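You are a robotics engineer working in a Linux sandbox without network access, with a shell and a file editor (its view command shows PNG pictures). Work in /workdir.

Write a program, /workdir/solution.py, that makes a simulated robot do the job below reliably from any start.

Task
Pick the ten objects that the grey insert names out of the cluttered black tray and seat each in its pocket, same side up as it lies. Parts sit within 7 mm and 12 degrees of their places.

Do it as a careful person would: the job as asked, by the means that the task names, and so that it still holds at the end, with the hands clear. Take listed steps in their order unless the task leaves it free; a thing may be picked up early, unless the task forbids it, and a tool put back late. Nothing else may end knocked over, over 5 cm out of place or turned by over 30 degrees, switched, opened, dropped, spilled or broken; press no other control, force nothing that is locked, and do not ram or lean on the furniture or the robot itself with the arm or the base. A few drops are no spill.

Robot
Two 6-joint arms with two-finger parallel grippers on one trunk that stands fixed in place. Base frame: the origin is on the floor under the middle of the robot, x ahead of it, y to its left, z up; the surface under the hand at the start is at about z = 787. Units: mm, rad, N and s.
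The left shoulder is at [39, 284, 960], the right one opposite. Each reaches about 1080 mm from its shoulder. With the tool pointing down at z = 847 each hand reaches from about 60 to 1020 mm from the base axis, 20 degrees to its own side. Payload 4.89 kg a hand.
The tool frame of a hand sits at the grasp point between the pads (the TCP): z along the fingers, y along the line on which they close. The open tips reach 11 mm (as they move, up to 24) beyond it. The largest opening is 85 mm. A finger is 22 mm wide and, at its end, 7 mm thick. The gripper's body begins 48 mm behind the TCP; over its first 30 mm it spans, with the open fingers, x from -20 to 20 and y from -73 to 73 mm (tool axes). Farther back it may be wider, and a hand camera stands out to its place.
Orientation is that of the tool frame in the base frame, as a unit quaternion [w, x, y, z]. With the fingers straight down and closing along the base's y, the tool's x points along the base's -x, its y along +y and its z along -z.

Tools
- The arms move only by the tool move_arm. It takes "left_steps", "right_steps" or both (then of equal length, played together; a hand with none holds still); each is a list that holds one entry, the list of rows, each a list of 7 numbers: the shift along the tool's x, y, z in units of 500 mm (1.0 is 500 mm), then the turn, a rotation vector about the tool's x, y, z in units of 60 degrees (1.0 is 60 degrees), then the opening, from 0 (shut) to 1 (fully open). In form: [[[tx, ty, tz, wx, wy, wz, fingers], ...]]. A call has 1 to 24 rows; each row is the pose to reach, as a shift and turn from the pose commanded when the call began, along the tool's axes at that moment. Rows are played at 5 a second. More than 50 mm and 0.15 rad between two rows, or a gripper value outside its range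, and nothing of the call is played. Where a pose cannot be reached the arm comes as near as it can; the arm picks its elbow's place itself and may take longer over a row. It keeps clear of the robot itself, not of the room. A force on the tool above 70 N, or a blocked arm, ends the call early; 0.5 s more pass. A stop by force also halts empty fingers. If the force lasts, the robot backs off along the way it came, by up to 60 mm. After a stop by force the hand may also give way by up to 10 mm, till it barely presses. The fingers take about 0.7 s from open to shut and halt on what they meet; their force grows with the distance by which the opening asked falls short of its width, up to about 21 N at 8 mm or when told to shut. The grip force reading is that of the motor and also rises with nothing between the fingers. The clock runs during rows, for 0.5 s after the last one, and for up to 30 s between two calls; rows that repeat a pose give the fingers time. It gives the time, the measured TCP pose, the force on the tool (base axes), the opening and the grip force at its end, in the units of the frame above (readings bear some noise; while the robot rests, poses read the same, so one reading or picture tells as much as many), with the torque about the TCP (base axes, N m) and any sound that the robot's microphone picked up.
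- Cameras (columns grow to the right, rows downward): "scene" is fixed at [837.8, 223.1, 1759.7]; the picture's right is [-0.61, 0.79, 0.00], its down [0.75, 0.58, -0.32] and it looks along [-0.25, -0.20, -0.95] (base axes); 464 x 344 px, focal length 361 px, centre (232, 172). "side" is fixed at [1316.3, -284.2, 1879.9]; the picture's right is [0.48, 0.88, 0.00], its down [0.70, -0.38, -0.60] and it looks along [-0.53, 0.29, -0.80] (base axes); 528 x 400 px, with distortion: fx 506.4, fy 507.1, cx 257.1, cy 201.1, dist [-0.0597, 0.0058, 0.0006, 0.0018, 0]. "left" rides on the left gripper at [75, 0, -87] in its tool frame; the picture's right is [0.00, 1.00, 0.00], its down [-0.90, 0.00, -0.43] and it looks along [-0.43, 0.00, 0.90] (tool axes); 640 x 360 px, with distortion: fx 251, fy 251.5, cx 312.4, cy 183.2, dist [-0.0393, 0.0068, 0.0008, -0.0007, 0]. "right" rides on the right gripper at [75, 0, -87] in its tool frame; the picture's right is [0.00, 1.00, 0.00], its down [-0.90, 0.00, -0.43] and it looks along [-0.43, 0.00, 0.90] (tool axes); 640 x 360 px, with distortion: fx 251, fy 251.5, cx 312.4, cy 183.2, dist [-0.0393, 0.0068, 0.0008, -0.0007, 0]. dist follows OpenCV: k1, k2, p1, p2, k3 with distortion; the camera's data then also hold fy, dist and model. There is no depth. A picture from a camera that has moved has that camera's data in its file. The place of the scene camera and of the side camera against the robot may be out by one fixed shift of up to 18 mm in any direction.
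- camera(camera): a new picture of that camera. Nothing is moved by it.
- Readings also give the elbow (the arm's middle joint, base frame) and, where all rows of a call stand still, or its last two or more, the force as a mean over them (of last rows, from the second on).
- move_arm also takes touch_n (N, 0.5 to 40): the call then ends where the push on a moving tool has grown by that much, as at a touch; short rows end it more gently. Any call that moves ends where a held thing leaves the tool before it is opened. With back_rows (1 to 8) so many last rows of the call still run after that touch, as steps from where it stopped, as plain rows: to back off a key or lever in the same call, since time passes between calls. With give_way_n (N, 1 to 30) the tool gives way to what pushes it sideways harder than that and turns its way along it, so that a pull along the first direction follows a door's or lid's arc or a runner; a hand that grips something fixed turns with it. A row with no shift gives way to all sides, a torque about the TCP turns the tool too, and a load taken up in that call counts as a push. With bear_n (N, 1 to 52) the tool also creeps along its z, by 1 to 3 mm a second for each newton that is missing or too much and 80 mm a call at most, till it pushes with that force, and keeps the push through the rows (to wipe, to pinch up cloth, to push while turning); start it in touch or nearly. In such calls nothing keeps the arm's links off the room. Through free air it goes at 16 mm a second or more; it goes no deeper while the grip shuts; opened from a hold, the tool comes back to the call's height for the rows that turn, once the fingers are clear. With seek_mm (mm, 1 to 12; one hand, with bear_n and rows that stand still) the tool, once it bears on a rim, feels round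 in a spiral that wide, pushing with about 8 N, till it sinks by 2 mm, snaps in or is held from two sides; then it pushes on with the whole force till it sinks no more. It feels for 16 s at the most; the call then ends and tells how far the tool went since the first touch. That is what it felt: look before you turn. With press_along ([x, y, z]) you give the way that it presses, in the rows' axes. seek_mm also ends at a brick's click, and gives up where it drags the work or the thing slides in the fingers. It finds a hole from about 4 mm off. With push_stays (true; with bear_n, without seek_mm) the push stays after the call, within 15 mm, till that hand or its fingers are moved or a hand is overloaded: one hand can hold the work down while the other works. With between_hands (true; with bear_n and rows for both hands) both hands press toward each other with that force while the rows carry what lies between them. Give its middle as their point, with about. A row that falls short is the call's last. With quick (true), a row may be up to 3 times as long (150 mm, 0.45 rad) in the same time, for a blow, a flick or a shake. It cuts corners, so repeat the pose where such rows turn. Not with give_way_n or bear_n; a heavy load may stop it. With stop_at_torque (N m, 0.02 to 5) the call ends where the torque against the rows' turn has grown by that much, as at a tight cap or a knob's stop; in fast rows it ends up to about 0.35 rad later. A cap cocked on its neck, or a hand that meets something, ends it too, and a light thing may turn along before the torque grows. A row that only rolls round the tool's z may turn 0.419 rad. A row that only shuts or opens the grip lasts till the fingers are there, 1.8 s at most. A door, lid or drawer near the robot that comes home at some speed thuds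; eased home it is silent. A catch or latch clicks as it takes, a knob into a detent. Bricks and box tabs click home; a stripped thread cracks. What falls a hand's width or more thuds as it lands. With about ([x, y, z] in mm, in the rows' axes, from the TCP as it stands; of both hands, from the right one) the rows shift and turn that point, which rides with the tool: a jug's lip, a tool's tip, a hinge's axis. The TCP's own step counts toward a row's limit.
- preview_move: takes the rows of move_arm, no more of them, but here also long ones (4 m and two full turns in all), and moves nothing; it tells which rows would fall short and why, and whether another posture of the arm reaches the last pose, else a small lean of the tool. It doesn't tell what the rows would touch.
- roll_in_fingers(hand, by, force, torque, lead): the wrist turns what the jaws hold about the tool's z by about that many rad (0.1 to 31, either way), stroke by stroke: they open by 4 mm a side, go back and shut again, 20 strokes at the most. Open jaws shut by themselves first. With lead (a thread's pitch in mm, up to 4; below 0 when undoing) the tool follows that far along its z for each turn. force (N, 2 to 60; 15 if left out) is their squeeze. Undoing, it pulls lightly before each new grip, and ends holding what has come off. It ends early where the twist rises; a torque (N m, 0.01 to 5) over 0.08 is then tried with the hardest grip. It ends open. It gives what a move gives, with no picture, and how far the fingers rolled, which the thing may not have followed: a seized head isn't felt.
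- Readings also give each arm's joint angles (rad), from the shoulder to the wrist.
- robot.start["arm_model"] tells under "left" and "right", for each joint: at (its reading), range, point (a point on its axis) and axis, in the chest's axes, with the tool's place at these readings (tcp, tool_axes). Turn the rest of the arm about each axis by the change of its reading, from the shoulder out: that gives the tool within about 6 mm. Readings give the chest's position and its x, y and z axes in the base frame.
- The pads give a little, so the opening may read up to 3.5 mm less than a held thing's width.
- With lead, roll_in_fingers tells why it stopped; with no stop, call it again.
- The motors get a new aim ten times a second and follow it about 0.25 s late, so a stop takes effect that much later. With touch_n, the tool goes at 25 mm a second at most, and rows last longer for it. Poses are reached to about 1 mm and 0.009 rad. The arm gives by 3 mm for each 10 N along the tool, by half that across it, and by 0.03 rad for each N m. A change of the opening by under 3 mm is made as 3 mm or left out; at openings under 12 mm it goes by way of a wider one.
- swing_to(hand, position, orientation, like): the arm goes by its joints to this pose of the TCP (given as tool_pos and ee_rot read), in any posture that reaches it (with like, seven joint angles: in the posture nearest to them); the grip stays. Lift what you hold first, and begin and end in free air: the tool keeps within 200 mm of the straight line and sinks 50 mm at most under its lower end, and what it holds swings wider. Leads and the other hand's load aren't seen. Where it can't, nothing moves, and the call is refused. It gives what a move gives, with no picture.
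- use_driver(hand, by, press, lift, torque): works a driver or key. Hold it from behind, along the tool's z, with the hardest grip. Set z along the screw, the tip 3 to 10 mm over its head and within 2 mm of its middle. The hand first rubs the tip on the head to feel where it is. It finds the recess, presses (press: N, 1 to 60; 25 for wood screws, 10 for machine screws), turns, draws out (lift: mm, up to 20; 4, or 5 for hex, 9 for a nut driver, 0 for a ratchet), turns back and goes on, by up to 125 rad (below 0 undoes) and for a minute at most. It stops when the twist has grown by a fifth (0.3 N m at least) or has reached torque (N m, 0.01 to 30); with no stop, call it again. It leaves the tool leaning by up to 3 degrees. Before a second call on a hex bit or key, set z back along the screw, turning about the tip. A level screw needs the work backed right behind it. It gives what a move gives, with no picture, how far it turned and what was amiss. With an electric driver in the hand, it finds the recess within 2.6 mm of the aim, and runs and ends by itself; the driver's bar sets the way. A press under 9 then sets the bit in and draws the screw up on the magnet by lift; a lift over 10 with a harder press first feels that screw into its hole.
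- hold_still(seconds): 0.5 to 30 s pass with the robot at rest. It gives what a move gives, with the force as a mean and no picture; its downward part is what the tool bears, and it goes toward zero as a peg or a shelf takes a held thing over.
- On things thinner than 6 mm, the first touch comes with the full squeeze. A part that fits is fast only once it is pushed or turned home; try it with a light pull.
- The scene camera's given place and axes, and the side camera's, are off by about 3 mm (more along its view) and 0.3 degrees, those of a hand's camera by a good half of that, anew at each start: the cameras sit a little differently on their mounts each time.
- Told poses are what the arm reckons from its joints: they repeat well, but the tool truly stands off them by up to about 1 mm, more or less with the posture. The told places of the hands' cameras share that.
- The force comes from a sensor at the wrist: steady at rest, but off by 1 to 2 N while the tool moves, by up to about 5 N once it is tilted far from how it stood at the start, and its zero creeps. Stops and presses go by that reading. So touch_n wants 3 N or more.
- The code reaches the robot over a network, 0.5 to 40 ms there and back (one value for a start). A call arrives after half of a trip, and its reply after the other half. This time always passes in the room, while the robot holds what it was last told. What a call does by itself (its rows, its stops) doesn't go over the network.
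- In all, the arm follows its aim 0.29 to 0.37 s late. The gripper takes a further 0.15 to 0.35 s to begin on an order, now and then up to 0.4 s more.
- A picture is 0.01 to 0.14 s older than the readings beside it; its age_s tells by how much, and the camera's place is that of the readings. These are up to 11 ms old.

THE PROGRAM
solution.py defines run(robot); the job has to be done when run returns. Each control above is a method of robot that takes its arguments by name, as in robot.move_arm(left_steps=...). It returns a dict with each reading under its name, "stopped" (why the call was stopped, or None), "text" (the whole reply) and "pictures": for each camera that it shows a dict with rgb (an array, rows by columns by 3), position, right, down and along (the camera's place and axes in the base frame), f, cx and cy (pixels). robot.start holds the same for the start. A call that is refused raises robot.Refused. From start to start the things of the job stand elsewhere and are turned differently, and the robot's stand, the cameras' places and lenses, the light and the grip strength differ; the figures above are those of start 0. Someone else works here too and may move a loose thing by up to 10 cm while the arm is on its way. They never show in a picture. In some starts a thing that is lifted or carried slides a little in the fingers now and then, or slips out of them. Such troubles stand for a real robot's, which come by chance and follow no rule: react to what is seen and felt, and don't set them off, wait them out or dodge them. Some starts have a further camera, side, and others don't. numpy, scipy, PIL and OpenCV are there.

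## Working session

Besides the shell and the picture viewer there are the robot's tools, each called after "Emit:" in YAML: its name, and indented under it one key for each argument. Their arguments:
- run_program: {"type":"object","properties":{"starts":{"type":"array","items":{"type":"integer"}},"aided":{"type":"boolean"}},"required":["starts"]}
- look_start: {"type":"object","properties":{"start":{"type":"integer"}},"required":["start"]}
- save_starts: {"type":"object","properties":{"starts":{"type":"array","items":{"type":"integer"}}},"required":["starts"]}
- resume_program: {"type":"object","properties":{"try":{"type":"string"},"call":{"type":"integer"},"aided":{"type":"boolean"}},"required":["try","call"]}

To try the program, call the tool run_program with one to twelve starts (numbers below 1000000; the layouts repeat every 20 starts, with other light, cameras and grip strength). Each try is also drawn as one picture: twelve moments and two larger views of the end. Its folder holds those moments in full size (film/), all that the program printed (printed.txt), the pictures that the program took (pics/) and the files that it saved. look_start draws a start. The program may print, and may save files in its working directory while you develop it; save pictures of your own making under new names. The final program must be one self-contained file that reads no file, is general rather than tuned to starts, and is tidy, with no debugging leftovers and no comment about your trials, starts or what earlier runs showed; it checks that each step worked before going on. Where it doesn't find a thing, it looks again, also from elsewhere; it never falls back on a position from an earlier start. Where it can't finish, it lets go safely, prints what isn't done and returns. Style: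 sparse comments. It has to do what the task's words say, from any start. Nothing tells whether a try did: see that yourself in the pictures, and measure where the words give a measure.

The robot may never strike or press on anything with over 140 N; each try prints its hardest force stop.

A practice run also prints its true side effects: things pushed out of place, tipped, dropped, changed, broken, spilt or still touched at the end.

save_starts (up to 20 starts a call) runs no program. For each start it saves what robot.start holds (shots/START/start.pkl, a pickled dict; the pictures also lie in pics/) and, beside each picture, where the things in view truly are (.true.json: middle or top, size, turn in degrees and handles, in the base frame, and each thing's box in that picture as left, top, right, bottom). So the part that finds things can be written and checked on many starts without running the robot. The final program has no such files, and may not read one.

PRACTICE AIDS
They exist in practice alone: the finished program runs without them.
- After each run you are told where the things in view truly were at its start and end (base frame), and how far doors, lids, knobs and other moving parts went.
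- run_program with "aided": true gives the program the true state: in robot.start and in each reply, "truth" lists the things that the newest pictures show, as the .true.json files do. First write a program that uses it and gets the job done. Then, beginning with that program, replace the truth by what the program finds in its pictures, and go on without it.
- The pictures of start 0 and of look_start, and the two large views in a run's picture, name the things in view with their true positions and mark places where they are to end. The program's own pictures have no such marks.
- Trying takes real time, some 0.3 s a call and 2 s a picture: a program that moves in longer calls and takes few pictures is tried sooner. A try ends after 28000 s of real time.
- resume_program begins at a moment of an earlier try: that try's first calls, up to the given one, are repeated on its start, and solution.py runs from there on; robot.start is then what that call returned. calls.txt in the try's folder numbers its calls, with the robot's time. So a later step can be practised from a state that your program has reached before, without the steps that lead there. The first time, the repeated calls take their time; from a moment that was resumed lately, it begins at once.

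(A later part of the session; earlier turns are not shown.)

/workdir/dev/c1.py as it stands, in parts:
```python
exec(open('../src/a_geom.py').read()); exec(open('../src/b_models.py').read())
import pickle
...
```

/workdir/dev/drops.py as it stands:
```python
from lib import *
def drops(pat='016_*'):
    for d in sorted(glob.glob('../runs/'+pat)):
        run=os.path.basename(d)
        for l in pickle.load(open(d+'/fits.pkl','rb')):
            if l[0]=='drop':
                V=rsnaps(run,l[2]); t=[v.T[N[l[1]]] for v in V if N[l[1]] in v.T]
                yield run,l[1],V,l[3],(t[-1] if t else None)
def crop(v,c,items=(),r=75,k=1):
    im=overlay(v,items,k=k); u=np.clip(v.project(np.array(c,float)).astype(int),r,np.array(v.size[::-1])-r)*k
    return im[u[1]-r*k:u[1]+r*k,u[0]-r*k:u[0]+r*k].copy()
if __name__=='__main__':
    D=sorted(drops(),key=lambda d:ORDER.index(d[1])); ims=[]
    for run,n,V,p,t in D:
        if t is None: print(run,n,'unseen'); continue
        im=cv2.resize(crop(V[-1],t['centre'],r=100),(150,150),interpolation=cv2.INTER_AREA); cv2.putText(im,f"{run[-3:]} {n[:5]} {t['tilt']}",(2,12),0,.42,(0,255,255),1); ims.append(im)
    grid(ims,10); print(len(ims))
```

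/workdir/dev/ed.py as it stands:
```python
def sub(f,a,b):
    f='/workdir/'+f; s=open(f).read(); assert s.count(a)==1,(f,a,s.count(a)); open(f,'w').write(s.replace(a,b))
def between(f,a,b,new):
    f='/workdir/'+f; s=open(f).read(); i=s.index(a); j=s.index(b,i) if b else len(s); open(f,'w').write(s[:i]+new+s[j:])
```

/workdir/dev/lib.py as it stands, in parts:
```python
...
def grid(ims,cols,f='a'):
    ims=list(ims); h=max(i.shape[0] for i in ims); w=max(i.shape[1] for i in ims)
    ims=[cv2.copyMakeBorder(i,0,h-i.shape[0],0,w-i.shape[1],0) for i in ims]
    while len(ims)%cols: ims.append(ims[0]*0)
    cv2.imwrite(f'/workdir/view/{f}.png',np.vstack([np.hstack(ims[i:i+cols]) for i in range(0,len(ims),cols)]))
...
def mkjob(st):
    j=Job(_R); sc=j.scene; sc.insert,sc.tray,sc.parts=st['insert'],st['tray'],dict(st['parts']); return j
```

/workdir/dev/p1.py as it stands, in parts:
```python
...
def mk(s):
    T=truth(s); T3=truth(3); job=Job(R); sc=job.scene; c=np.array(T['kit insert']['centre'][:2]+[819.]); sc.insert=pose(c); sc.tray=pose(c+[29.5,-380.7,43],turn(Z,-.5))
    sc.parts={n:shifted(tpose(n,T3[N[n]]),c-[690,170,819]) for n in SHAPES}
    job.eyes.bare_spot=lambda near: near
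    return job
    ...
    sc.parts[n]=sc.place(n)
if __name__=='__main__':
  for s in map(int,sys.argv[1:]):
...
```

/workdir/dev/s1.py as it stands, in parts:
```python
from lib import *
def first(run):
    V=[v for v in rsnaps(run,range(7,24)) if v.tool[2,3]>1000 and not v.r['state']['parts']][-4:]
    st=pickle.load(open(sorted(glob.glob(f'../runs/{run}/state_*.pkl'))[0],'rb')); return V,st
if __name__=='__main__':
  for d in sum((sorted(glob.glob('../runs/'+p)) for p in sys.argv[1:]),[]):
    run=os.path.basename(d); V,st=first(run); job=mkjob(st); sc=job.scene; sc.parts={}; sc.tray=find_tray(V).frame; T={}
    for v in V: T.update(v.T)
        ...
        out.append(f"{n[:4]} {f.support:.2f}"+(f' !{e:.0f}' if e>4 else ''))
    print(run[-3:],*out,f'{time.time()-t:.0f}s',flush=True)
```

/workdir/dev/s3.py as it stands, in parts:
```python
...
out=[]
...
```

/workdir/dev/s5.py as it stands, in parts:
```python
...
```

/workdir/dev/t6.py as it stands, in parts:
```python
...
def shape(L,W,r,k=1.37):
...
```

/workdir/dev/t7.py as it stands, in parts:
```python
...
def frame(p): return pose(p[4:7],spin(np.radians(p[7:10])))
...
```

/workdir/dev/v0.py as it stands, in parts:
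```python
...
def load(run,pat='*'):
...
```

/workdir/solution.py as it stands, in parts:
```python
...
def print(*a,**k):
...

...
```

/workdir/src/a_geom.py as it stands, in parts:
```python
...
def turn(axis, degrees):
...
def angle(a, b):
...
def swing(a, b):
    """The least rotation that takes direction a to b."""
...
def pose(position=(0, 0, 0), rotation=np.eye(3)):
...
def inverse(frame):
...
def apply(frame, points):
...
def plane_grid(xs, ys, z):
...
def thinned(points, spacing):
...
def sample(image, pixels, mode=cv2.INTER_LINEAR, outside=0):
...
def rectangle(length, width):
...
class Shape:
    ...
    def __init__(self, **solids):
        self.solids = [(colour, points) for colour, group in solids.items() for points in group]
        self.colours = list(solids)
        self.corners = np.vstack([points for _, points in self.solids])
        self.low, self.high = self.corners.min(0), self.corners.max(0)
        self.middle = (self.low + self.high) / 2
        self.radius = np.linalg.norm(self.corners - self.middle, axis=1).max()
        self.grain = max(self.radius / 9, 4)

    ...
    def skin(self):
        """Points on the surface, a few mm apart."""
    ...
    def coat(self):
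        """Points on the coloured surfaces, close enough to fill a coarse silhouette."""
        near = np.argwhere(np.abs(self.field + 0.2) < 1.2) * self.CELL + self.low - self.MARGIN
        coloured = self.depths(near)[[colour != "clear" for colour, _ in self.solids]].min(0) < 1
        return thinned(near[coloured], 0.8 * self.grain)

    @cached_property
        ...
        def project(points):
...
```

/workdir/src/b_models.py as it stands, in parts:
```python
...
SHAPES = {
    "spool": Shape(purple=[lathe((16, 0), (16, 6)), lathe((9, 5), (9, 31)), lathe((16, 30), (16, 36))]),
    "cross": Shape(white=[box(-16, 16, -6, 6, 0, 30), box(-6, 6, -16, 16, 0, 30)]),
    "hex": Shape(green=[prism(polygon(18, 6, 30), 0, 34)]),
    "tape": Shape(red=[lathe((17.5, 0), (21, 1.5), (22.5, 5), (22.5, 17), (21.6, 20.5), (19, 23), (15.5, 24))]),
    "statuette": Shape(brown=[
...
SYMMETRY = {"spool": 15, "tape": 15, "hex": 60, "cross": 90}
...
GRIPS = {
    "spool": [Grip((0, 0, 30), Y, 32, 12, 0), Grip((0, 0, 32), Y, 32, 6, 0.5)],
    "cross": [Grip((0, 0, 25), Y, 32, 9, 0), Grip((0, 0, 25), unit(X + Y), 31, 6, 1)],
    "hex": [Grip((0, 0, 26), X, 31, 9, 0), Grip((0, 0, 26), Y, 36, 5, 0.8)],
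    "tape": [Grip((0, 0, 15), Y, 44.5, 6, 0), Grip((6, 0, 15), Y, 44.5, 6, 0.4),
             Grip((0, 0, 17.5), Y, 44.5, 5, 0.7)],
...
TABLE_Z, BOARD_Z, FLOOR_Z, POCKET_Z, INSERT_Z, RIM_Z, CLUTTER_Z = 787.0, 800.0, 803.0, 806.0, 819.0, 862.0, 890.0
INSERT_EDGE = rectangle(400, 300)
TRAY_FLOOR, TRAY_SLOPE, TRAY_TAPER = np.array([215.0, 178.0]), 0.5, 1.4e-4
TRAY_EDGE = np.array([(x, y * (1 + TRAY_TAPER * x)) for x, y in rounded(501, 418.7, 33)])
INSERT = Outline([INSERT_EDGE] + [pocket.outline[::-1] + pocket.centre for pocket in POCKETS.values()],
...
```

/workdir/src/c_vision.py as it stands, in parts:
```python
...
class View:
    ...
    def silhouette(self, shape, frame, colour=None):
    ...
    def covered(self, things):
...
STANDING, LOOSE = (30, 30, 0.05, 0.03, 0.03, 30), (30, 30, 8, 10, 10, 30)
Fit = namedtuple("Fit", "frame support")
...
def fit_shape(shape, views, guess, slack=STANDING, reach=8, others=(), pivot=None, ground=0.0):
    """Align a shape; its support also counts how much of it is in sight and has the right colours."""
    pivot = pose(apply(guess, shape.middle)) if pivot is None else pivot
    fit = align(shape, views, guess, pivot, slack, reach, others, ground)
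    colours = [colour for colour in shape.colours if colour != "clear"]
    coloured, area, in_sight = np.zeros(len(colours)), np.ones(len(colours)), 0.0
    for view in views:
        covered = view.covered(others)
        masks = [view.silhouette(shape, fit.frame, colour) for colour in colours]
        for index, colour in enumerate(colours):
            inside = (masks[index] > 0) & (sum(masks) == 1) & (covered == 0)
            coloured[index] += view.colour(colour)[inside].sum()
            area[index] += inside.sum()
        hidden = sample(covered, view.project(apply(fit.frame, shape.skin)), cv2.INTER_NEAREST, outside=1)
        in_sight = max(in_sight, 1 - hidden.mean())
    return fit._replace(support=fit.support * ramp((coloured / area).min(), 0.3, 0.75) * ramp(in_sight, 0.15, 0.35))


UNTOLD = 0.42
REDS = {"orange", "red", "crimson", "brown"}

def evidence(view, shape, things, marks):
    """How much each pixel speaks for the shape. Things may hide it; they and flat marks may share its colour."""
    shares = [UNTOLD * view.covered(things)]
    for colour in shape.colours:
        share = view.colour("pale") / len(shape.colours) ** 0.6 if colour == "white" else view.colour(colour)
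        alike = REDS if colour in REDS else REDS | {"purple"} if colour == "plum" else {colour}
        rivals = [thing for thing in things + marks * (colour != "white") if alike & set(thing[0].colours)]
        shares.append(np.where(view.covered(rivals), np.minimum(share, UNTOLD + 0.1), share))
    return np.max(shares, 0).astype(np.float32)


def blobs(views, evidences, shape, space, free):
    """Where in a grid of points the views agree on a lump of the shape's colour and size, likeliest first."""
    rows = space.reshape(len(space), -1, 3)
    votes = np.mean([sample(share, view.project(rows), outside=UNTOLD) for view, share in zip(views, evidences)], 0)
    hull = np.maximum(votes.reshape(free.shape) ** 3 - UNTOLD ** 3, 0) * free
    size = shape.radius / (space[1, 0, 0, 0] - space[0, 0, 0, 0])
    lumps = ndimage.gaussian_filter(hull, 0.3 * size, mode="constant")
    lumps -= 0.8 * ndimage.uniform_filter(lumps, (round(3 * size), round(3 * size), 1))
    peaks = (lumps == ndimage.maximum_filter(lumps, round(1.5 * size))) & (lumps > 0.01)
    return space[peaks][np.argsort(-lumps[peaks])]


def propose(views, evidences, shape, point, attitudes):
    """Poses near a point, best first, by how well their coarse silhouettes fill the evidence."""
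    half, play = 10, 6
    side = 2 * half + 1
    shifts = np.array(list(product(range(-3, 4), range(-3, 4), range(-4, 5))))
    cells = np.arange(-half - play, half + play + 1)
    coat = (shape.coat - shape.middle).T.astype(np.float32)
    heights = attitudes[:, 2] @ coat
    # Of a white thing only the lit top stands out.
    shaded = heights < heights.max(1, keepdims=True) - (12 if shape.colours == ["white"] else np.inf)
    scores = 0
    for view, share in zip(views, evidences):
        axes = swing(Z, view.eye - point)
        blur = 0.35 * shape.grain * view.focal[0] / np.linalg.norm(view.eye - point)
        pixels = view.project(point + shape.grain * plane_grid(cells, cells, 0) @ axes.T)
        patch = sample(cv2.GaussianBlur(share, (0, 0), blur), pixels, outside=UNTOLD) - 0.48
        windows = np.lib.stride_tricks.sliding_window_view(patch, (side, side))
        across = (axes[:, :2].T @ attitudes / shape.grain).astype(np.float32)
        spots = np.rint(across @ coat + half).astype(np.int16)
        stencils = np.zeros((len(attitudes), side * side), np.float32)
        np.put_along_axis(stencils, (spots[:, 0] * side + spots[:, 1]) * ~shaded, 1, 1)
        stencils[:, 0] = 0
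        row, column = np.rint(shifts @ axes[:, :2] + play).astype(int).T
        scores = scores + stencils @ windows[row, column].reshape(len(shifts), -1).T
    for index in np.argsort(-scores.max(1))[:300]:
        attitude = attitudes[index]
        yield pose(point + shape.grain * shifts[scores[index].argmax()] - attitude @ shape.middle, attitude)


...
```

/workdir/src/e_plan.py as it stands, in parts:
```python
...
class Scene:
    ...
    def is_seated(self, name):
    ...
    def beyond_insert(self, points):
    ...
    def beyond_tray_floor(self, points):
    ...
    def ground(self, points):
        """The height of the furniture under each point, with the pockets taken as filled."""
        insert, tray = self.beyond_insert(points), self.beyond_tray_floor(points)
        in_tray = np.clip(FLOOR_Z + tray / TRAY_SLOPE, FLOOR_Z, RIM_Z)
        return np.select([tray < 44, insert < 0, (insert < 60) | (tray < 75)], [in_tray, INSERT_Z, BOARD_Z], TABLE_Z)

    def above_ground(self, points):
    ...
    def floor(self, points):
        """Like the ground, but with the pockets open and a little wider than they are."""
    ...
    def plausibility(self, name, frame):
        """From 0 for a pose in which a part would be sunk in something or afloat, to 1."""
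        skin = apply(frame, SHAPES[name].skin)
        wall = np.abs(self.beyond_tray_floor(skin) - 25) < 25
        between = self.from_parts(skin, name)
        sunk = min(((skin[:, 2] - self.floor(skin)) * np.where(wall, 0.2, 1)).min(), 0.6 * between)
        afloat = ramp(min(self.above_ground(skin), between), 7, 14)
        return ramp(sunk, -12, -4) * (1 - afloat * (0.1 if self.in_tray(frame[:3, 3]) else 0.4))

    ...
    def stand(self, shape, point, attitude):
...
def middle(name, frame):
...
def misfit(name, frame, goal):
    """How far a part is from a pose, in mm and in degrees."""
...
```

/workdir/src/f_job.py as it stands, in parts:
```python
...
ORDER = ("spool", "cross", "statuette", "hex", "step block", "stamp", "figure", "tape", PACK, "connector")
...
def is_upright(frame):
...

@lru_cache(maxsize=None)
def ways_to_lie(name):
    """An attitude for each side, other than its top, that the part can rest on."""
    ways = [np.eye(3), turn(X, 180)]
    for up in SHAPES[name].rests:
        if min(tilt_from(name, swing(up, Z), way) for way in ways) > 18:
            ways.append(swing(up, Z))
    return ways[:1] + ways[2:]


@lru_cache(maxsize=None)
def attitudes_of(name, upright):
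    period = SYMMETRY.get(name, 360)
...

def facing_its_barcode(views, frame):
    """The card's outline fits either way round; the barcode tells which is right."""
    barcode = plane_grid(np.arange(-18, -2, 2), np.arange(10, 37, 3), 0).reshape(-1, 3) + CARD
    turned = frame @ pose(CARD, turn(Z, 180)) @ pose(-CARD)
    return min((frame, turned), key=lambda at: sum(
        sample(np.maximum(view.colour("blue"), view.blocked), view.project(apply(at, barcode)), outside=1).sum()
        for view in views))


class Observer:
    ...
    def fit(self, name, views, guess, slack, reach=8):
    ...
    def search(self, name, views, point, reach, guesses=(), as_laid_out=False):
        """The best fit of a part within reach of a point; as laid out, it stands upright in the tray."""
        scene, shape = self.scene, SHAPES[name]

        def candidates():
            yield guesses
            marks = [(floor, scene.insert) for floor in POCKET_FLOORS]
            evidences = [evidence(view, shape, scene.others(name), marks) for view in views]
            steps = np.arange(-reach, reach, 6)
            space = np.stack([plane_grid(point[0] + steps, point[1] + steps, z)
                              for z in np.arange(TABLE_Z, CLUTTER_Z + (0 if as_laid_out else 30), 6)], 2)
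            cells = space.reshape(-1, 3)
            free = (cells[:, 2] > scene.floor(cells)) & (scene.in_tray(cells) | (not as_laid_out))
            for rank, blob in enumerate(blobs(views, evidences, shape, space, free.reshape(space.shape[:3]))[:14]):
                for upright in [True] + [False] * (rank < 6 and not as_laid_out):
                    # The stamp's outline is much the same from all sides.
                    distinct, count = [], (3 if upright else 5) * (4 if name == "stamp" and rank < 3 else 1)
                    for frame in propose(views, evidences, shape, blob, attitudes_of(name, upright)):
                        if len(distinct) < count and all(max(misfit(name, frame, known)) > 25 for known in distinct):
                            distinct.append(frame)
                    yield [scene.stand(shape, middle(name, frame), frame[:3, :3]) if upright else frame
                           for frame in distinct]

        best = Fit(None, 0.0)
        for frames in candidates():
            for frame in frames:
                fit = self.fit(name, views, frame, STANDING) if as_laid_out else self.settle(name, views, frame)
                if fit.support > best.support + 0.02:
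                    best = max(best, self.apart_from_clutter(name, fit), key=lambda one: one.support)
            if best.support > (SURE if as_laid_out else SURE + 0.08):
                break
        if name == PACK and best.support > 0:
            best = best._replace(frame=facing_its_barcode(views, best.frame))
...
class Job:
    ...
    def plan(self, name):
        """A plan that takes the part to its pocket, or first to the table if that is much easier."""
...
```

View /workdir/view/a.png

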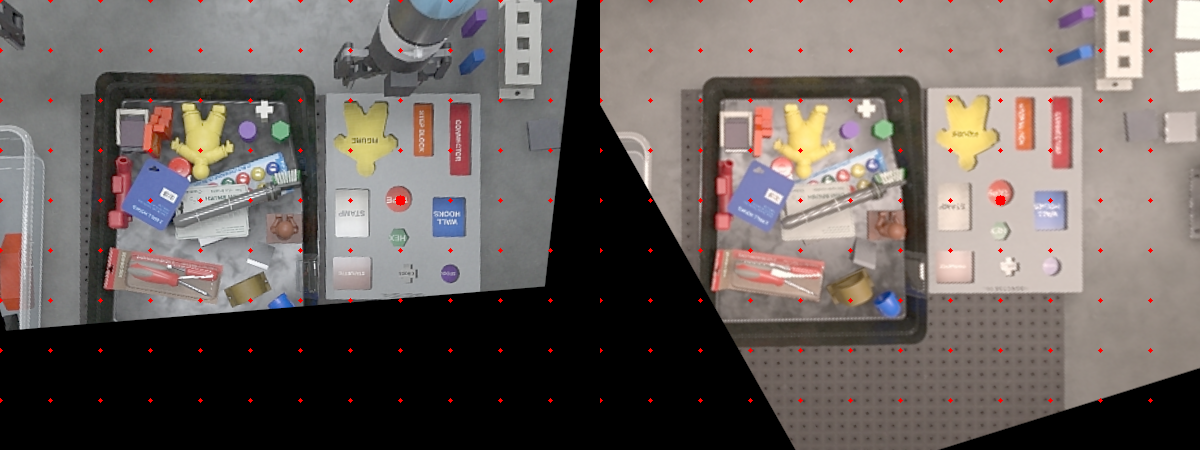

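```bash
cd /workdir/dev && python - <<'E'
from ed import *
sub('src/e_plan.py','''        return np.select([tray < 44, insert < 0, (insert < 60) | (tray < 75)], [in_tray, INSERT_Z, BOARD_Z], TABLE_Z)
''','''        x, y, _ = np.moveaxis(apply(inverse(self.insert), points), -1, 0)
        on_board = (x > BOARD_FRONT) & (y > BOARD_SIDES[0]) & (y < BOARD_SIDES[1])
        return np.select([tray < 44, insert < 0, on_board], [in_tray, INSERT_Z, BOARD_Z], TABLE_Z)
''')
sub('src/b_models.py','''INSERT_EDGE = rectangle(400, 300)
''','''INSERT_EDGE = rectangle(400, 300)
BOARD_FRONT, BOARD_SIDES = -205.0, (-640.0, 130.0)
''')
sub('src/e_plan.py','''        sunk = min(((skin[:, 2] - self.floor(skin)) * np.where(wall, 0.2, 1)).min(), 0.6 * between)
''','''        sunk = min(np.percentile((skin[:, 2] - self.floor(skin)) * np.where(wall, 0.2, 1), 2), 0.6 * between)
''')
sub('src/c_vision.py','''    half, play = 10, 6
    side = 2 * half + 1
    shifts = np.array(list(product(range(-3, 4), range(-3, 4), range(-4, 5))))
''','''    half, play = 10, 7
    side = 2 * half + 1
    shifts = np.array([shift for shift in product(range(-play, play + 1), repeat=3) if np.linalg.norm(shift) < play])
''')
sub('src/c_vision.py','''        scores = scores + stencils @ windows[row, column].reshape(len(shifts), -1).T
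    for index in np.argsort(-scores.max(1))[:300]:
        attitude = attitudes[index]
        yield pose(point + shape.grain * shifts[scores[index].argmax()] - attitude @ shape.middle, attitude)
''','''        scores = scores + (windows.reshape(*windows.shape[:2], -1) @ stencils.T)[row, column]
    for index in np.argsort(-scores.max(0))[:600]:
        attitude = attitudes[index]
        yield pose(point + shape.grain * shifts[scores[:, index].argmax()] - attitude @ shape.middle, attitude)
''')
sub('src/f_job.py','''                    # The stamp's outline is much the same from all sides.
                    distinct, count = [], (3 if upright else 5) * (4 if name == "stamp" and rank < 3 else 1)
''','''                    distinct, count = [], (3 if upright else 5) * (5 if rank < 2 else 1)
''')
E
cat > s6.py <<'E'
from s1 import *
from drops import drops,crop
ims=[]; rng=np.random.default_rng(0)
for run,n,V,p,t in drops():
    if n=='stamp' and run[-3:] in ('121','123','131'):
        job=mkjob(V[0].r['state']); C=np.array(t['centre']); sh=SHAPES[n]; fs=[]
        Rs=[R for R in Rotation.random(4000,random_state=1).as_matrix() if abs(angle(R[:,0],Z)-t['tilt'])<6][:300]
        for R in Rs: fs.append(job.eyes.fit(n,V,pose(C-R@sh.middle,R),LOOSE,14))
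        f=max(fs,key=lambda f:f.support); f=job.eyes.fit(n,V,f.frame,LOOSE,8); print(run,f.support,middle(n,f.frame)-C,angle(f.frame[:3,0],Z),job.scene.plausibility(n,f.frame))
        for v in V: ims.append(cv2.resize(crop(v,t['centre'],[(SHAPES[n],f.frame)],r=80,k=2),(280,280),interpolation=cv2.INTER_AREA))
grid(ims,4)
E
(timeout 550 python s6.py > o1.txt 2>&1 & (timeout 500 python s3.py 'stamp connector'; python s1.py 014_start24) > o2.txt 2>&1; wait; cat o1.txt o2.txt)
```

```text
016_start121 0.8367764780254661 [5.99 0.6  3.17] 48.52881428786174 1.0
016_start123 0.7585989291054204 [ 6.    0.84 -1.06] 91.67107375350395 1.0
016_start131 0.8431197063651343 [6.62 0.34 2.17] 67.96405217176742 1.0
120 stamp  tilt  92 | 0.89 e  7 t 90 3s | 0.89 e  7 t 90 0s
121 stamp  tilt  47 | 0.42 e 12 t 90 8s | 0.44 e 11 t104 4s
123 stamp  tilt  94 | 0.13 e 46 t 63 7s | 0.20 e 79 t166 8s
129 stamp  tilt  96 | 0.56 e  8 t 96 8s | 0.85 e  6 t 95 0s
131 stamp  tilt  67 | 0.61 e 12 t  0 9s | 0.57 e 15 t 82 11s
120 connec tilt  90 | 0.85 e  1 t 89 3s | 0.85 e  1 t 90 0s
121 connec tilt   0 | 0.82 e  0 t  0 1s | 0.82 e  0 t  0 0s
124 connec tilt  87 | 0.90 e  2 t 85 3s | 0.90 e  2 t 85 0s
129 connec tilt   0 | 0.76 e  1 t  0 8s | 0.79 e  1 t  0 0s
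130 connec tilt 136 | 0.86 e  2 t136 3s | 0.89 e  2 t137 0s
131 connec tilt  90 | 0.50 e 14 t 26 4s | 0.41 e 13 t 28 5s
139 connec tilt  87 | 0.95 e  1 t 85 4s | 0.92 e  1 t 85 0s
t24 figu 0.76 hook 0.68 hex 0.82 spoo 0.85 step 0.77 stat 0.78 conn 0.82 tape 0.65 cros 0.77 stam 0.21 !165 15s
```

```bash
cd /workdir/dev && python - <<'E'
from ed import *
between('src/c_vision.py','def evidence(','def blobs(','''def evidence(view, shape, things, marks):
    """How much each pixel speaks for each colour of the shape.

    Things may hide the shape; they and flat marks may share its colour."""
    layers = []
    for colour in shape.paints:
        share = view.colour(colour)
        if colour == "white":
            share = view.colour("pale") if len(shape.paints) == 1 else share * (0.47 + 0.25 * view.colour("pale"))
        alike = REDS if colour in REDS else REDS | {"purple"} if colour == "plum" else {colour}
        rivals = [thing for thing in things + marks * (colour != "white") if alike & set(thing[0].colours)]
        share = np.where(view.covered(rivals), np.minimum(share, UNTOLD + 0.1), share)
        layers.append(np.maximum(share, UNTOLD * view.covered(things)))
    return np.array(layers, np.float32)


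''')
sub('src/c_vision.py','''    votes = np.mean([sample(share, view.project(rows), outside=UNTOLD) for view, share in zip(views, evidences)], 0)
''','''    votes = np.mean([sample(layers[-1], view.project(rows), outside=UNTOLD)
                     for view, layers in zip(views, evidences)], 0)
''')
between('src/c_vision.py','    coat = (shape.coat - shape.middle)','    for index in np.argsort(-scores.max(0))','''    coat, paint = shape.coat
    coat = (coat - shape.middle).T.astype(np.float32)
    heights = attitudes[:, 2] @ coat
    # Of a white thing only the lit top stands out.
    shaded = heights < heights.max(1, keepdims=True) - (12 if shape.colours == ["white"] else np.inf)
    scores = 0
    for view, layers in zip(views, evidences):
        axes = swing(Z, view.eye - point)
        blur = 0.35 * shape.grain * view.focal[0] / np.linalg.norm(view.eye - point)
        pixels = view.project(point + shape.grain * plane_grid(cells, cells, 0) @ axes.T)
        row, column = np.rint(shifts @ axes[:, :2] + play).astype(int).T
        spots = np.rint((axes.T @ attitudes / shape.grain).astype(np.float32) @ coat + half).astype(np.int16)
        far_first = np.argsort(spots[:, 2], 1, kind="stable")
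        spots = np.take_along_axis((spots[:, 0] * side + spots[:, 1]) * ~shaded, far_first, 1)
        stencils = np.full((len(attitudes), side * side), -1, np.int8)
        np.put_along_axis(stencils, spots, paint[far_first], 1)
        stencils[:, 0] = -1
        for index, layer in enumerate(layers):
            patch = sample(cv2.GaussianBlur(layer, (0, 0), blur), pixels, outside=UNTOLD) - 0.48
            windows = np.lib.stride_tricks.sliding_window_view(patch, (side, side))
            scores = scores + (windows.reshape(*windows.shape[:2], -1) @ np.float32(stencils.T == index))[row, column]
''')
sub('src/a_geom.py','''        """Points on the coloured surfaces, close enough to fill a coarse silhouette."""
        near = np.argwhere(np.abs(self.field + 0.2) < 1.2) * self.CELL + self.low - self.MARGIN
        coloured = self.depths(near)[[colour != "clear" for colour, _ in self.solids]].min(0) < 1
        return thinned(near[coloured], 0.8 * self.grain)
''','''        """Points on the coloured surfaces, close enough to fill a coarse silhouette, and the paint of each."""
        near = np.argwhere(np.abs(self.field + 0.2) < 1.2) * self.CELL + self.low - self.MARGIN
        near = thinned(near, 0.8 * self.grain)
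        depths = np.array([self.depths(near)[[own == paint for own, _ in self.solids]].min(0) for paint in self.paints])
        return near[depths.min(0) < 1], depths.argmin(0)[depths.min(0) < 1]
''')
sub('src/a_geom.py','''        self.colours = list(solids)
''','''        self.colours = list(solids)
        self.paints = [colour for colour in solids if colour != "clear"]
''')
sub('src/c_vision.py','''    colours = [colour for colour in shape.colours if colour != "clear"]
''','''    colours = shape.paints
''')
between('src/f_job.py','@lru_cache(maxsize=None)\ndef attitudes_of','def facing_its','''@lru_cache(maxsize=None)
def attitudes_of(name):
    """All attitudes in groups: one for each way to lie, upright first, and last the leaning ones."""
    period = SYMMETRY.get(name, 360)
    leans = np.array([turn(Y, tilt) @ turn(Z, roll) for tilt in range(15, 150, 15)
                      for roll in np.arange(0, period, 15 / np.sin(np.radians(tilt)))])
    groups = [np.array([turn(Z, heading) @ way for heading in np.arange(0, period if is_upright(way) else 360, 7.5)])
              for way in ways_to_lie(name)]
    return groups + [np.vstack([turn(Z, heading) @ leans for heading in range(0, 360, 15)])]


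''')
between('src/f_job.py','                for upright in [True]','        best = Fit(None, 0.0)\n        for frames','''                for group in groups[:1] if as_laid_out or rank > 5 else groups:
                    leaning = group is groups[-1]
                    distinct, count = [], (5 if leaning else 2) * (3 if rank < 2 else 1)
                    for frame in propose(views, evidences, shape, blob, group):
                        if len(distinct) < count and all(max(misfit(name, frame, known)) > 25 for known in distinct):
                            distinct.append(frame)
                    yield [frame if leaning else scene.stand(shape, middle(name, frame), frame[:3, :3])
                           for frame in distinct]

''')
sub('src/f_job.py','''        scene, shape = self.scene, SHAPES[name]

        def candidates''','''        scene, shape, groups = self.scene, SHAPES[name], attitudes_of(name)

        def candidates''')
E
python -c "
from lib import *
for n in ORDER: print(n,[w[2].round(1).tolist() for w in ways_to_lie(n)])"
(timeout 550 python s1.py '015_*' '014_*' > o1.txt 2>&1 & (timeout 500 python s3.py 'stamp connector') > o2.txt 2>&1; wait; cat o1.txt o2.txt)
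```

```text
spool [[0.0, 0.0, 1.0], [-0.4, 0.9, 0.0]]
cross [[0.0, 0.0, 1.0], [-0.7, 0.7, 0.0], [0.0, 1.0, 0.0]]
statuette [[0.0, 0.0, 1.0], [-1.0, 0.0, -0.1], [0.9, 0.0, -0.3], [0.0, -1.0, -0.2], [-0.0, 1.0, -0.2]]
hex [[0.0, 0.0, 1.0], [1.0, 0.0, 0.0]]
step block [[0.0, 0.0, 1.0], [-0.0, 1.0, 0.0], [-0.0, -1.0, 0.0], [-0.4, -0.9, 0.0], [0.7, 0.0, -0.7], [0.0, -0.4, -0.9], [-1.0, 0.0, 0.0]]
stamp [[0.0, 0.0, 1.0], [-0.0, 1.0, 0.0], [-0.0, -1.0, 0.0], [-1.0, 0.0, 0.0], [1.0, -0.0, 0.0]]
figure [[0.0, 0.0, 1.0], [0.3, -1.0, 0.0], [0.3, 1.0, 0.0], [1.0, 0.0, 0.0]]
tape [[0.0, 0.0, 1.0], [-0.8, -0.6, 0.0], [-0.6, -0.7, 0.4]]
hook pack [[0.0, 0.0, 1.0], [-0.0, -0.9, 0.5], [-0.9, 0.0, 0.5]]
connector [[0.0, 0.0, 1.0], [0.0, 1.0, 0.0], [-0.0, -1.0, 0.1], [-1.0, 0.0, 0.0], [-0.9, 0.0, -0.4], [1.0, 0.1, 0.0]]
100 figu 0.76 hook 0.81 hex 0.84 spoo 0.83 step 0.88 stat 0.78 conn 0.86 tape 0.66 cros 0.78 stam 0.87 13s
101 figu 0.79 hook 0.80 hex 0.85 spoo 0.85 step 0.74 stat 0.80 conn 0.81 tape 0.68 cros 0.86 stam 0.77 7s
102 figu 0.80 hook 0.76 hex 0.84 spoo 0.86 step 0.85 stat 0.71 conn 0.90 tape 0.68 cros 0.81 stam 0.88 7s
103 figu 0.79 hook 0.81 hex 0.83 spoo 0.85 step 0.84 stat 0.81 conn 0.86 tape 0.69 cros 0.87 stam 0.88 7s
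104 figu 0.77 hook 0.72 hex 0.80 spoo 0.83 step 0.81 stat 0.79 conn 0.89 tape 0.71 cros 0.89 stam 0.80 8s
105 figu 0.79 hook 0.73 hex 0.82 spoo 0.87 step 0.85 stat 0.67 conn 0.86 tape 0.62 cros 0.82 stam 0.82 7s
108 figu 0.78 hook 0.76 hex 0.84 spoo 0.83 step 0.85 stat 0.77 conn 0.84 tape 0.70 cros 0.87 stam 0.83 7s
110 figu 0.77 hook 0.81 hex 0.82 spoo 0.85 step 0.86 stat 0.80 conn 0.86 tape 0.67 cros 0.86 stam 0.86 7s
t22 figu 0.79 hook 0.74 hex 0.79 spoo 0.83 step 0.82 stat 0.72 conn 0.87 tape 0.69 cros 0.85 stam 0.87 6s
t24 figu 0.76 hook 0.67 hex 0.82 spoo 0.85 step 0.77 stat 0.78 conn 0.82 tape 0.65 cros 0.77 stam 0.80 7s
t25 figu 0.77 hook 0.73 hex 0.80 spoo 0.87 step 0.84 stat 0.70 conn 0.87 tape 0.57 cros 0.81 stam 0.83 7s
120 stamp  tilt  92 | 0.89 e  7 t 90 4s | 0.89 e  7 t 90 0s
121 stamp  tilt  47 | 0.83 e  7 t 46 2s | 0.83 e  7 t 46 0s
123 stamp  tilt  94 | 0.71 e  6 t 94 12s | 0.74 e  6 t 93 14s
129 stamp  tilt  96 | 0.86 e  6 t 96 4s | 0.85 e  6 t 95 0s
131 stamp  tilt  67 | 0.84 e  7 t 67 1s | 0.85 e  7 t 67 0s
120 connec tilt  90 | 0.85 e  1 t 89 2s | 0.85 e  1 t 90 0s
121 connec tilt   0 | 0.82 e  0 t  0 1s | 0.82 e  0 t  0 0s
124 connec tilt  87 | 0.90 e  2 t 85 2s | 0.89 e  2 t 85 0s
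129 connec tilt   0 | 0.76 e  1 t  0 11s | 0.79 e  1 t  0 0s
130 connec tilt 136 | 0.86 e  2 t136 3s | 0.89 e  2 t137 0s
131 connec tilt  90 | 0.50 e 14 t 26 6s | 0.43 e 14 t 29 7s
139 connec tilt  87 | 0.95 e  1 t 85 2s | 0.92 e  1 t 85 0s
```

```bash
cd /workdir/dev && python s5.py connector 131 | sort -t'>' -k2 -r | head -5; python - <<'E'
from s1 import *
from drops import drops
for run,n,V,p,t in drops('016_start131'):
    if n=='connector':
        job=mkjob(V[0].r['state']); sc=job.scene; P=sc.plausibility; sc.plausibility=lambda *a:1
        f=job.eyes.search(n,V,p,220); sk=apply(f.frame,SHAPES[n].skin); d=sk[:,2]-sc.floor(sk); print(f.support,P(n,f.frame),np.percentile(d,[0,2,5,10]),apply(inverse(sc.insert),sk[d<-5]).min(0),apply(inverse(sc.insert),sk[d<-5]).max(0),sc.beyond_tray_floor(sk).min())
E
```

```text
   [-5. -1. -1.] [0. 1. 0.] [1.  0.1 0. ] -> 0.89 0.07 [0. 1. 0.] [ 0.  1. -0.]
   [ 3. -1. -3.] [-0.2  0.9 -0.3] [ 0.9 -0.4 -0.2] -> 0.89 0.07 [0. 1. 0.] [ 0.  1. -0.]
   [ -5.  -1. -11.] [ 0.2  0.7 -0.7] [ 0.9 -0.4  0.2] -> 0.89 0.07 [0. 1. 0.] [ 0.  1. -0.]
   [-5. -1. -3.] [ 0.3  0.9 -0.3] [ 0.9 -0.3  0.3] -> 0.88 0.07 [0. 1. 0.] [ 0.  1. -0.]
   [ 3. -1. -3.] [-0.2  0.9  0.3] [ 0.9 -0.3 -0.2] -> 0.88 0.07 [0. 1. 0.] [ 0.  1. -0.]
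0.9033459153677812 0.06983521029873052 [-73.64 -57.21   0.92   2.15] [-227.25 -173.69  -30.58] [-204.95 -138.49   -4.62] 36.11980017706043
```

```bash
cd /workdir/dev && python - <<'E'
from ed import *
sub('src/e_plan.py','''        wall = np.abs(self.beyond_tray_floor(skin) - 25) < 25
''','''        tray = self.beyond_tray_floor(skin)
        certainty = np.select([tray < 0, tray < 28, tray < 50], [1, 0.2, 0], 1)
''')
sub('src/e_plan.py','np.where(wall, 0.2, 1), 2)','certainty, 2)')
E
(timeout 550 python s3.py 0 > o1.txt 2>&1 & timeout 550 python s3.py 1 > o2.txt 2>&1; wait; cat o1.txt o2.txt); cd ../runs; grep -A12 -h "left the tool" 01[45]_*/log.txt | grep -E "left the tool|TRUE" | sed -E 's/ +/ /g' | awk '/left the tool/{print substr($0,1,150); f=1; next} f{sub(/.*TRUE/,"     ->"); print; f=0}'
```

```text
121 spool  tilt   0 | 0.77 e  1 t  0 7s | 0.79 e  1 t  0 0s
123 spool  tilt   0 | 0.79 e  1 t  0 0s | 0.78 e  1 t  0 2s
124 spool  tilt   0 | 0.72 e  2 t  0 2s | 0.76 e  2 t  0 4s
130 spool  tilt   0 | 0.81 e  1 t  0 0s | 0.82 e  1 t  0 0s
131 spool  tilt  90 | 0.66 e  1 t 90 3s | 0.62 e  1 t 90 2s
139 spool  tilt   0 | 0.75 e  0 t  0 3s | 0.73 e  1 t  0 3s
120 cross  tilt   0 | 0.87 e  1 t  0 2s | 0.89 e  1 t  0 0s
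121 cross  tilt   0 | 0.75 e  0 t  0 5s | 0.80 e  0 t  0 0s
131 cross  tilt   0 | 0.70 e  1 t  0 4s | 0.74 e  0 t  0 8s
120 statue tilt 115 | 0.70 e  1 t115 7s | 0.72 e  1 t115 7s
123 statue tilt 115 | 0.70 e  1 t115 7s | 0.69 e  1 t115 8s
130 statue tilt   0 | 0.82 e  1 t  0 1s | 0.82 e  1 t  0 0s
131 statue tilt  95 | 0.69 e  2 t 96 7s | 0.71 e  1 t 96 7s
139 statue tilt 105 | 0.71 e  0 t104 12s | 0.72 e  0 t104 14s
123 hex    tilt  90 | 0.76 e  1 t 90 4s | 0.76 e  1 t 90 4s
124 hex    tilt  90 | 0.72 e  1 t 90 4s | 0.76 e  1 t 90 3s
129 hex    tilt   0 | 0.73 e  1 t  0 3s | 0.74 e  1 t  0 4s
130 hex    tilt  90 | 0.88 e  1 t 90 1s | 0.86 e  1 t 90 0s
131 hex    tilt  90 | 0.80 e  1 t 90 1s | 0.81 e  1 t 90 0s
120 step b tilt 131 | 0.82 e  1 t131 1s | 0.85 e  1 t132 0s
121 step b tilt  90 | 0.76 e  1 t 90 5s | 0.78 e  1 t 90 9s
123 step b tilt  67 | 0.75 e  3 t 69 5s | 0.78 e  2 t 68 5s
124 step b tilt  44 | 0.79 e  2 t 44 3s | 0.80 e  2 t 44 0s
131 step b tilt 100 | 0.85 e  1 t100 1s | 0.86 e  1 t102 0s
139 step b tilt  86 | 0.80 e  1 t 86 5s | 0.83 e  1 t 86 0s
120 stamp  tilt  92 | 0.89 e  7 t 90 1s | 0.89 e  7 t 90 0s
121 stamp  tilt  47 | 0.83 e  7 t 46 1s | 0.83 e  7 t 46 0s
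123 stamp  tilt  94 | 0.71 e  6 t 94 10s | 0.74 e  6 t 93 12s
129 stamp  tilt  96 | 0.86 e  6 t 96 4s | 0.85 e  6 t 95 0s
131 stamp  tilt  67 | 0.84 e  7 t 67 1s | 0.85 e  7 t 67 0s
120 figure tilt 161 | 0.67 e  2 t 22 9s | 0.68 e  1 t161 8s
123 figure tilt   8 | 0.17 e789 t 66 9s | 0.11 e788 t 66 0s
121 tape   tilt 180 | 0.82 e  1 t  0 1s | 0.79 e  1 t  0 0s
123 tape   tilt 180 | 0.91 e  0 t  0 4s | 0.74 e  1 t  0 6s
130 tape   tilt 102 | 0.77 e  3 t103 4s | 0.81 e  2 t105 1s
131 tape   tilt 180 | 0.70 e  1 t  0 4s | 0.68 e  1 t  0 6s
139 tape   tilt  26 | 0.78 e  1 t 18 4s | 0.74 e  1 t 21 5s
121 hook p tilt  44 | 0.69 e  1 t 45 5s | 0.74 e  0 t 45 4s
130 hook p tilt  23 | 0.77 e  2 t 22 4s | 0.78 e  0 t 23 0s
131 hook p tilt   4 | 0.84 e  1 t  4 1s | 0.81 e  2 t  3 0s
120 connec tilt  90 | 0.85 e  1 t 89 2s | 0.85 e  1 t 90 0s
121 connec tilt   0 | 0.82 e  0 t  0 1s | 0.82 e  0 t  0 0s
124 connec tilt  87 | 0.90 e  2 t 85 2s | 0.89 e  2 t 85 0s
129 connec tilt   0 | 0.76 e  1 t  0 10s | 0.79 e  1 t  0 0s
130 connec tilt 136 | 0.86 e  2 t136 3s | 0.89 e  2 t137 0s
131 connec tilt  90 | 0.88 e  1 t 91 1s | 0.90 e  1 t 91 0s
139 connec tilt  87 | 0.95 e  1 t 85 2s | 0.92 e  1 t 85 0s
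 #36 67s l travel<deliver n3 [845.0, 258.3, 934.7] w0.0 g26.1 F[-0.4, 0.3, -0.6] stopped in row 3 (left hand): the held thing left the tool; the comma
spool: stopped in row 3 (left hand): the held thing left the tool; the commanded pose is now the measured one
     -> [840.0, 260.0, 824.0] yaw -91.0 tilt 0 z [806.0, 842.0]
 #136 265s r travel<deliver_pack n14 [685.8, 174.8, 989.5] w0.0 g27.0 F[-0.2, -2.6, 0.3] stopped in row 11 (right hand): the held thing left the tool;
hook pack: stopped in row 11 (right hand): the held thing left the tool; the commanded pose is now the measured one
     -> [715.0, 87.0, 859.0] yaw -85.0 tilt 4 z [837.0, 882.0]
 #116 222s l lower<deliver n3 [966.3, 358.7, 873.4] w0.0 g19.7 F[0.9, -0.1, 0.0] stopped in row 3 (left hand): the held thing left the tool; the comma
hex: stopped in row 3 (left hand): the held thing left the tool; the commanded pose is now the measured one
     -> [972.0, 362.0, 823.0] yaw 30.0 tilt 0 z [806.0, 840.0]
 #202 397s r transfer<seat n6 [939.8, -181.8, 939.1] w0.0 g17.9 F[-0.1, 0.3, -1.3] stopped in row 5 (right hand): the held thing left the tool; the co
connector: stopped in row 5 (right hand): the held thing left the tool; the commanded pose is now the measured one
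     -> [895.0, -173.0, 828.0] yaw -87.0 tilt 0 z [803.0, 852.0]
 #214 418s r transfer<seat n6 [940.0, -176.2, 959.6] w0.0 g19.3 F[0.1, -0.1, -1.1] stopped in row 6 (right hand): the held thing left the tool; the co
connector: stopped in row 6 (right hand): the held thing left the tool; the commanded pose is now the measured one
     -> [921.0, -176.0, 828.0] yaw -89.0 tilt 0 z [803.0, 852.0]
 #240 470s l travel<deliver n15 [662.9, 260.7, 935.4] w0.0 g19.0 F[0.4, -0.6, -0.4] stopped in row 8 (left hand): the held thing left the tool; the co
connector: stopped in row 8 (left hand): the held thing left the tool; the commanded pose is now the measured one
     -> [579.0, 135.0, 804.0] yaw 21.0 tilt 90 z [783.0, 824.0]
 #110 208s l lower<deliver n3 [838.5, 364.3, 863.6] w32.6 g0.1 F[0.6, -0.1, 0.4] stopped in row 3 (left hand): the held thing left the tool; the comma
tape: stopped in row 3 (left hand): the held thing left the tool; the commanded pose is now the measured one
     -> [843.0, 360.0, 818.0] yaw -90.0 tilt 0 z [806.0, 830.0]
 #23 50s l travel<deliver n13 [877.6, 245.0, 944.4] w0.0 g20.6 F[0.0, -0.4, -0.2] stopped in row 11 (left hand): the held thing left the tool; the com
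spool: stopped in row 11 (left hand): the held thing left the tool; the commanded pose is now the measured one
     -> [819.0, 158.0, 830.0] yaw -79.0 tilt 31 z [806.0, 854.0]
```

```bash
cd /workdir/dev && cp -r ../src ../src_bak17 && cat > p2.py <<'E'
from p1 import *
def chain(job,n):
    sc=job.scene; s=''; t=time.time()
    for k in range(4):
        F=sc.parts[n]
        try: p=job.plan(n)
        except Setback as e: return s+f' STUCK {time.time()-t:.0f}s'
        st=sc.beyond_insert(p.goal[:3,3])>0
        s+=f' [{p.cost:.1f} {p.arm.side[0]} g{[g is p.grip for g in GRIPS[n]].index(True)} {angle((F@p.hold)[:3,2],-Z):.0f}>{angle((p.goal@p.hold)[:3,2],-Z):.0f}'+(f' up{angle(p.goal[:3,2],Z):.0f}]' if st else ']')
        sc.parts[n]=p.goal
        if not st: return s+f' {time.time()-t:.0f}s'
    return s+' LOOP'
if __name__=='__main__':
  if sys.argv[1]=='d':
    for run,n,ins,tray,parts,f,t in pickle.load(open('dropfits0.pkl','rb'))+pickle.load(open('dropfits1.pkl','rb')):
        if f.support<.5 or (len(sys.argv)>2 and n not in sys.argv[2]): continue
        job=mkjob(dict(insert=ins,tray=tray,parts=parts)); job.eyes.bare_spot=lambda near:near; job.scene.parts[n]=f.frame
        if job.scene.is_seated(n): continue
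        print(run[-3:],n[:6],apply(inverse(ins),middle(n,f.frame)).round().astype(int),f.frame[2,:3].round(1),chain(job,n),flush=True)
  else:
    for n in ORDER:
        if len(sys.argv)>2 and n not in sys.argv[2]: continue
        for w in ways_to_lie(n)[1:]:
            out=[]
            for where in ((-120,-400),(-330,-100)):
              for h in (10,100,190,280):
                job=mk(1); sc=job.scene; sc.parts={}; sc.parts[n]=sc.stand(SHAPES[n],apply(sc.insert,(*where,0)),turn(Z,h)@w); r=chain(job,n)
                out.append('X' if 'STUCK' in r else 'L' if 'LOOP' in r else f"{r.count('[')}:{r.split()[0][1:]}{r.split()[2]}")
            print(n,w[2].round(1),*out,flush=True)
E
(timeout 570 python p2.py d > o1.txt 2>&1 & timeout 570 python p2.py r > o2.txt 2>&1; wait; cat o1.txt o2.txt)
```

```text
121 spool [ 55 -46  18] [ 0. -0.  1.]  [0.8 l g0 16>16] 2s
123 spool [ 30 -83   5] [ 0. -0.  1.]  [0.1 l g0 0>0] 0s
124 spool [92  5 18] [ 0. -0.  1.]  [1.1 l g0 16>16] 0s
130 spool [108  29  18] [ 0. -0.  1.]  [0.0 l g0 0>0] 0s
Traceback (most recent call last):
  File "/workdir/dev/p2.py", line 19, in <module>
    print(run[-3:],n[:6],apply(inverse(ins),middle(n,f.frame)).round().astype(int),f.frame[2,:3].round(1),chain(job,n),flush=True)
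                                                                                                          ~~~~~^^^^^^^
  File "/workdir/dev/p2.py", line 6, in chain
    try: p=job.plan(n)
           ~~~~~~~~^^^
  File "/workdir/src/f_job.py", line 311, in plan
    if (direct is None or direct.cost > 3.5) and planner.sidestep(frame) is not None and by_way_of(spot):
                                                                                         ~~~~~~~~~^^^^^^
  File "/workdir/src/f_job.py", line 301, in by_way_of
    lying = min((way[0] for way in ways_to_lie(name)), key=lambda attitude: tilt_from(name, frame, attitude))
  File "/workdir/src/f_job.py", line 301, in <lambda>
    lying = min((way[0] for way in ways_to_lie(name)), key=lambda attitude: tilt_from(name, frame, attitude))
                                                                            ~~~~~~~~~^^^^^^^^^^^^^^^^^^^^^^^
  File "/workdir/src/e_plan.py", line 120, in tilt_from
    return min(angle(frame[2, :3], turn(Z, heading) @ attitude[2]) for heading in range(0, 360, SYMMETRY.get(name, 360)))
  File "/workdir/src/e_plan.py", line 120, in <genexpr>
    return min(angle(frame[2, :3], turn(Z, heading) @ attitude[2]) for heading in range(0, 360, SYMMETRY.get(name, 360)))
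                                   ~~~~~~~~~~~~~~~~~^~~~~~~~~~~~~
ValueError: matmul: Input operand 1 does not have enough dimensions (has 0, gufunc core with signature (n?,k),(k,m?)->(n?,m?) requires 1)
Traceback (most recent call last):
  File "/workdir/dev/p2.py", line 27, in <module>
    job=mk(1); sc=job.scene; sc.parts={}; sc.parts[n]=sc.stand(SHAPES[n],apply(sc.insert,(*where,0)),turn(Z,h)@w); r=chain(job,n)
                                                                                                                     ~~~~~^^^^^^^
  File "/workdir/dev/p2.py", line 6, in chain
    try: p=job.plan(n)
           ~~~~~~~~^^^
  File "/workdir/src/f_job.py", line 311, in plan
    if (direct is None or direct.cost > 3.5) and planner.sidestep(frame) is not None and by_way_of(spot):
                                                                                         ~~~~~~~~~^^^^^^
  File "/workdir/src/f_job.py", line 301, in by_way_of
    lying = min((way[0] for way in ways_to_lie(name)), key=lambda attitude: tilt_from(name, frame, attitude))
  File "/workdir/src/f_job.py", line 301, in <lambda>
    lying = min((way[0] for way in ways_to_lie(name)), key=lambda attitude: tilt_from(name, frame, attitude))
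                                                                            ~~~~~~~~~^^^^^^^^^^^^^^^^^^^^^^^
  File "/workdir/src/e_plan.py", line 120, in tilt_from
    return min(angle(frame[2, :3], turn(Z, heading) @ attitude[2]) for heading in range(0, 360, SYMMETRY.get(name, 360)))
  File "/workdir/src/e_plan.py", line 120, in <genexpr>
    return min(angle(frame[2, :3], turn(Z, heading) @ attitude[2]) for heading in range(0, 360, SYMMETRY.get(name, 360)))
                                   ~~~~~~~~~~~~~~~~~^~~~~~~~~~~~~
ValueError: matmul: Input operand 1 does not have enough dimensions (has 0, gufunc core with signature (n?,k),(k,m?)->(n?,m?) requires 1)
```

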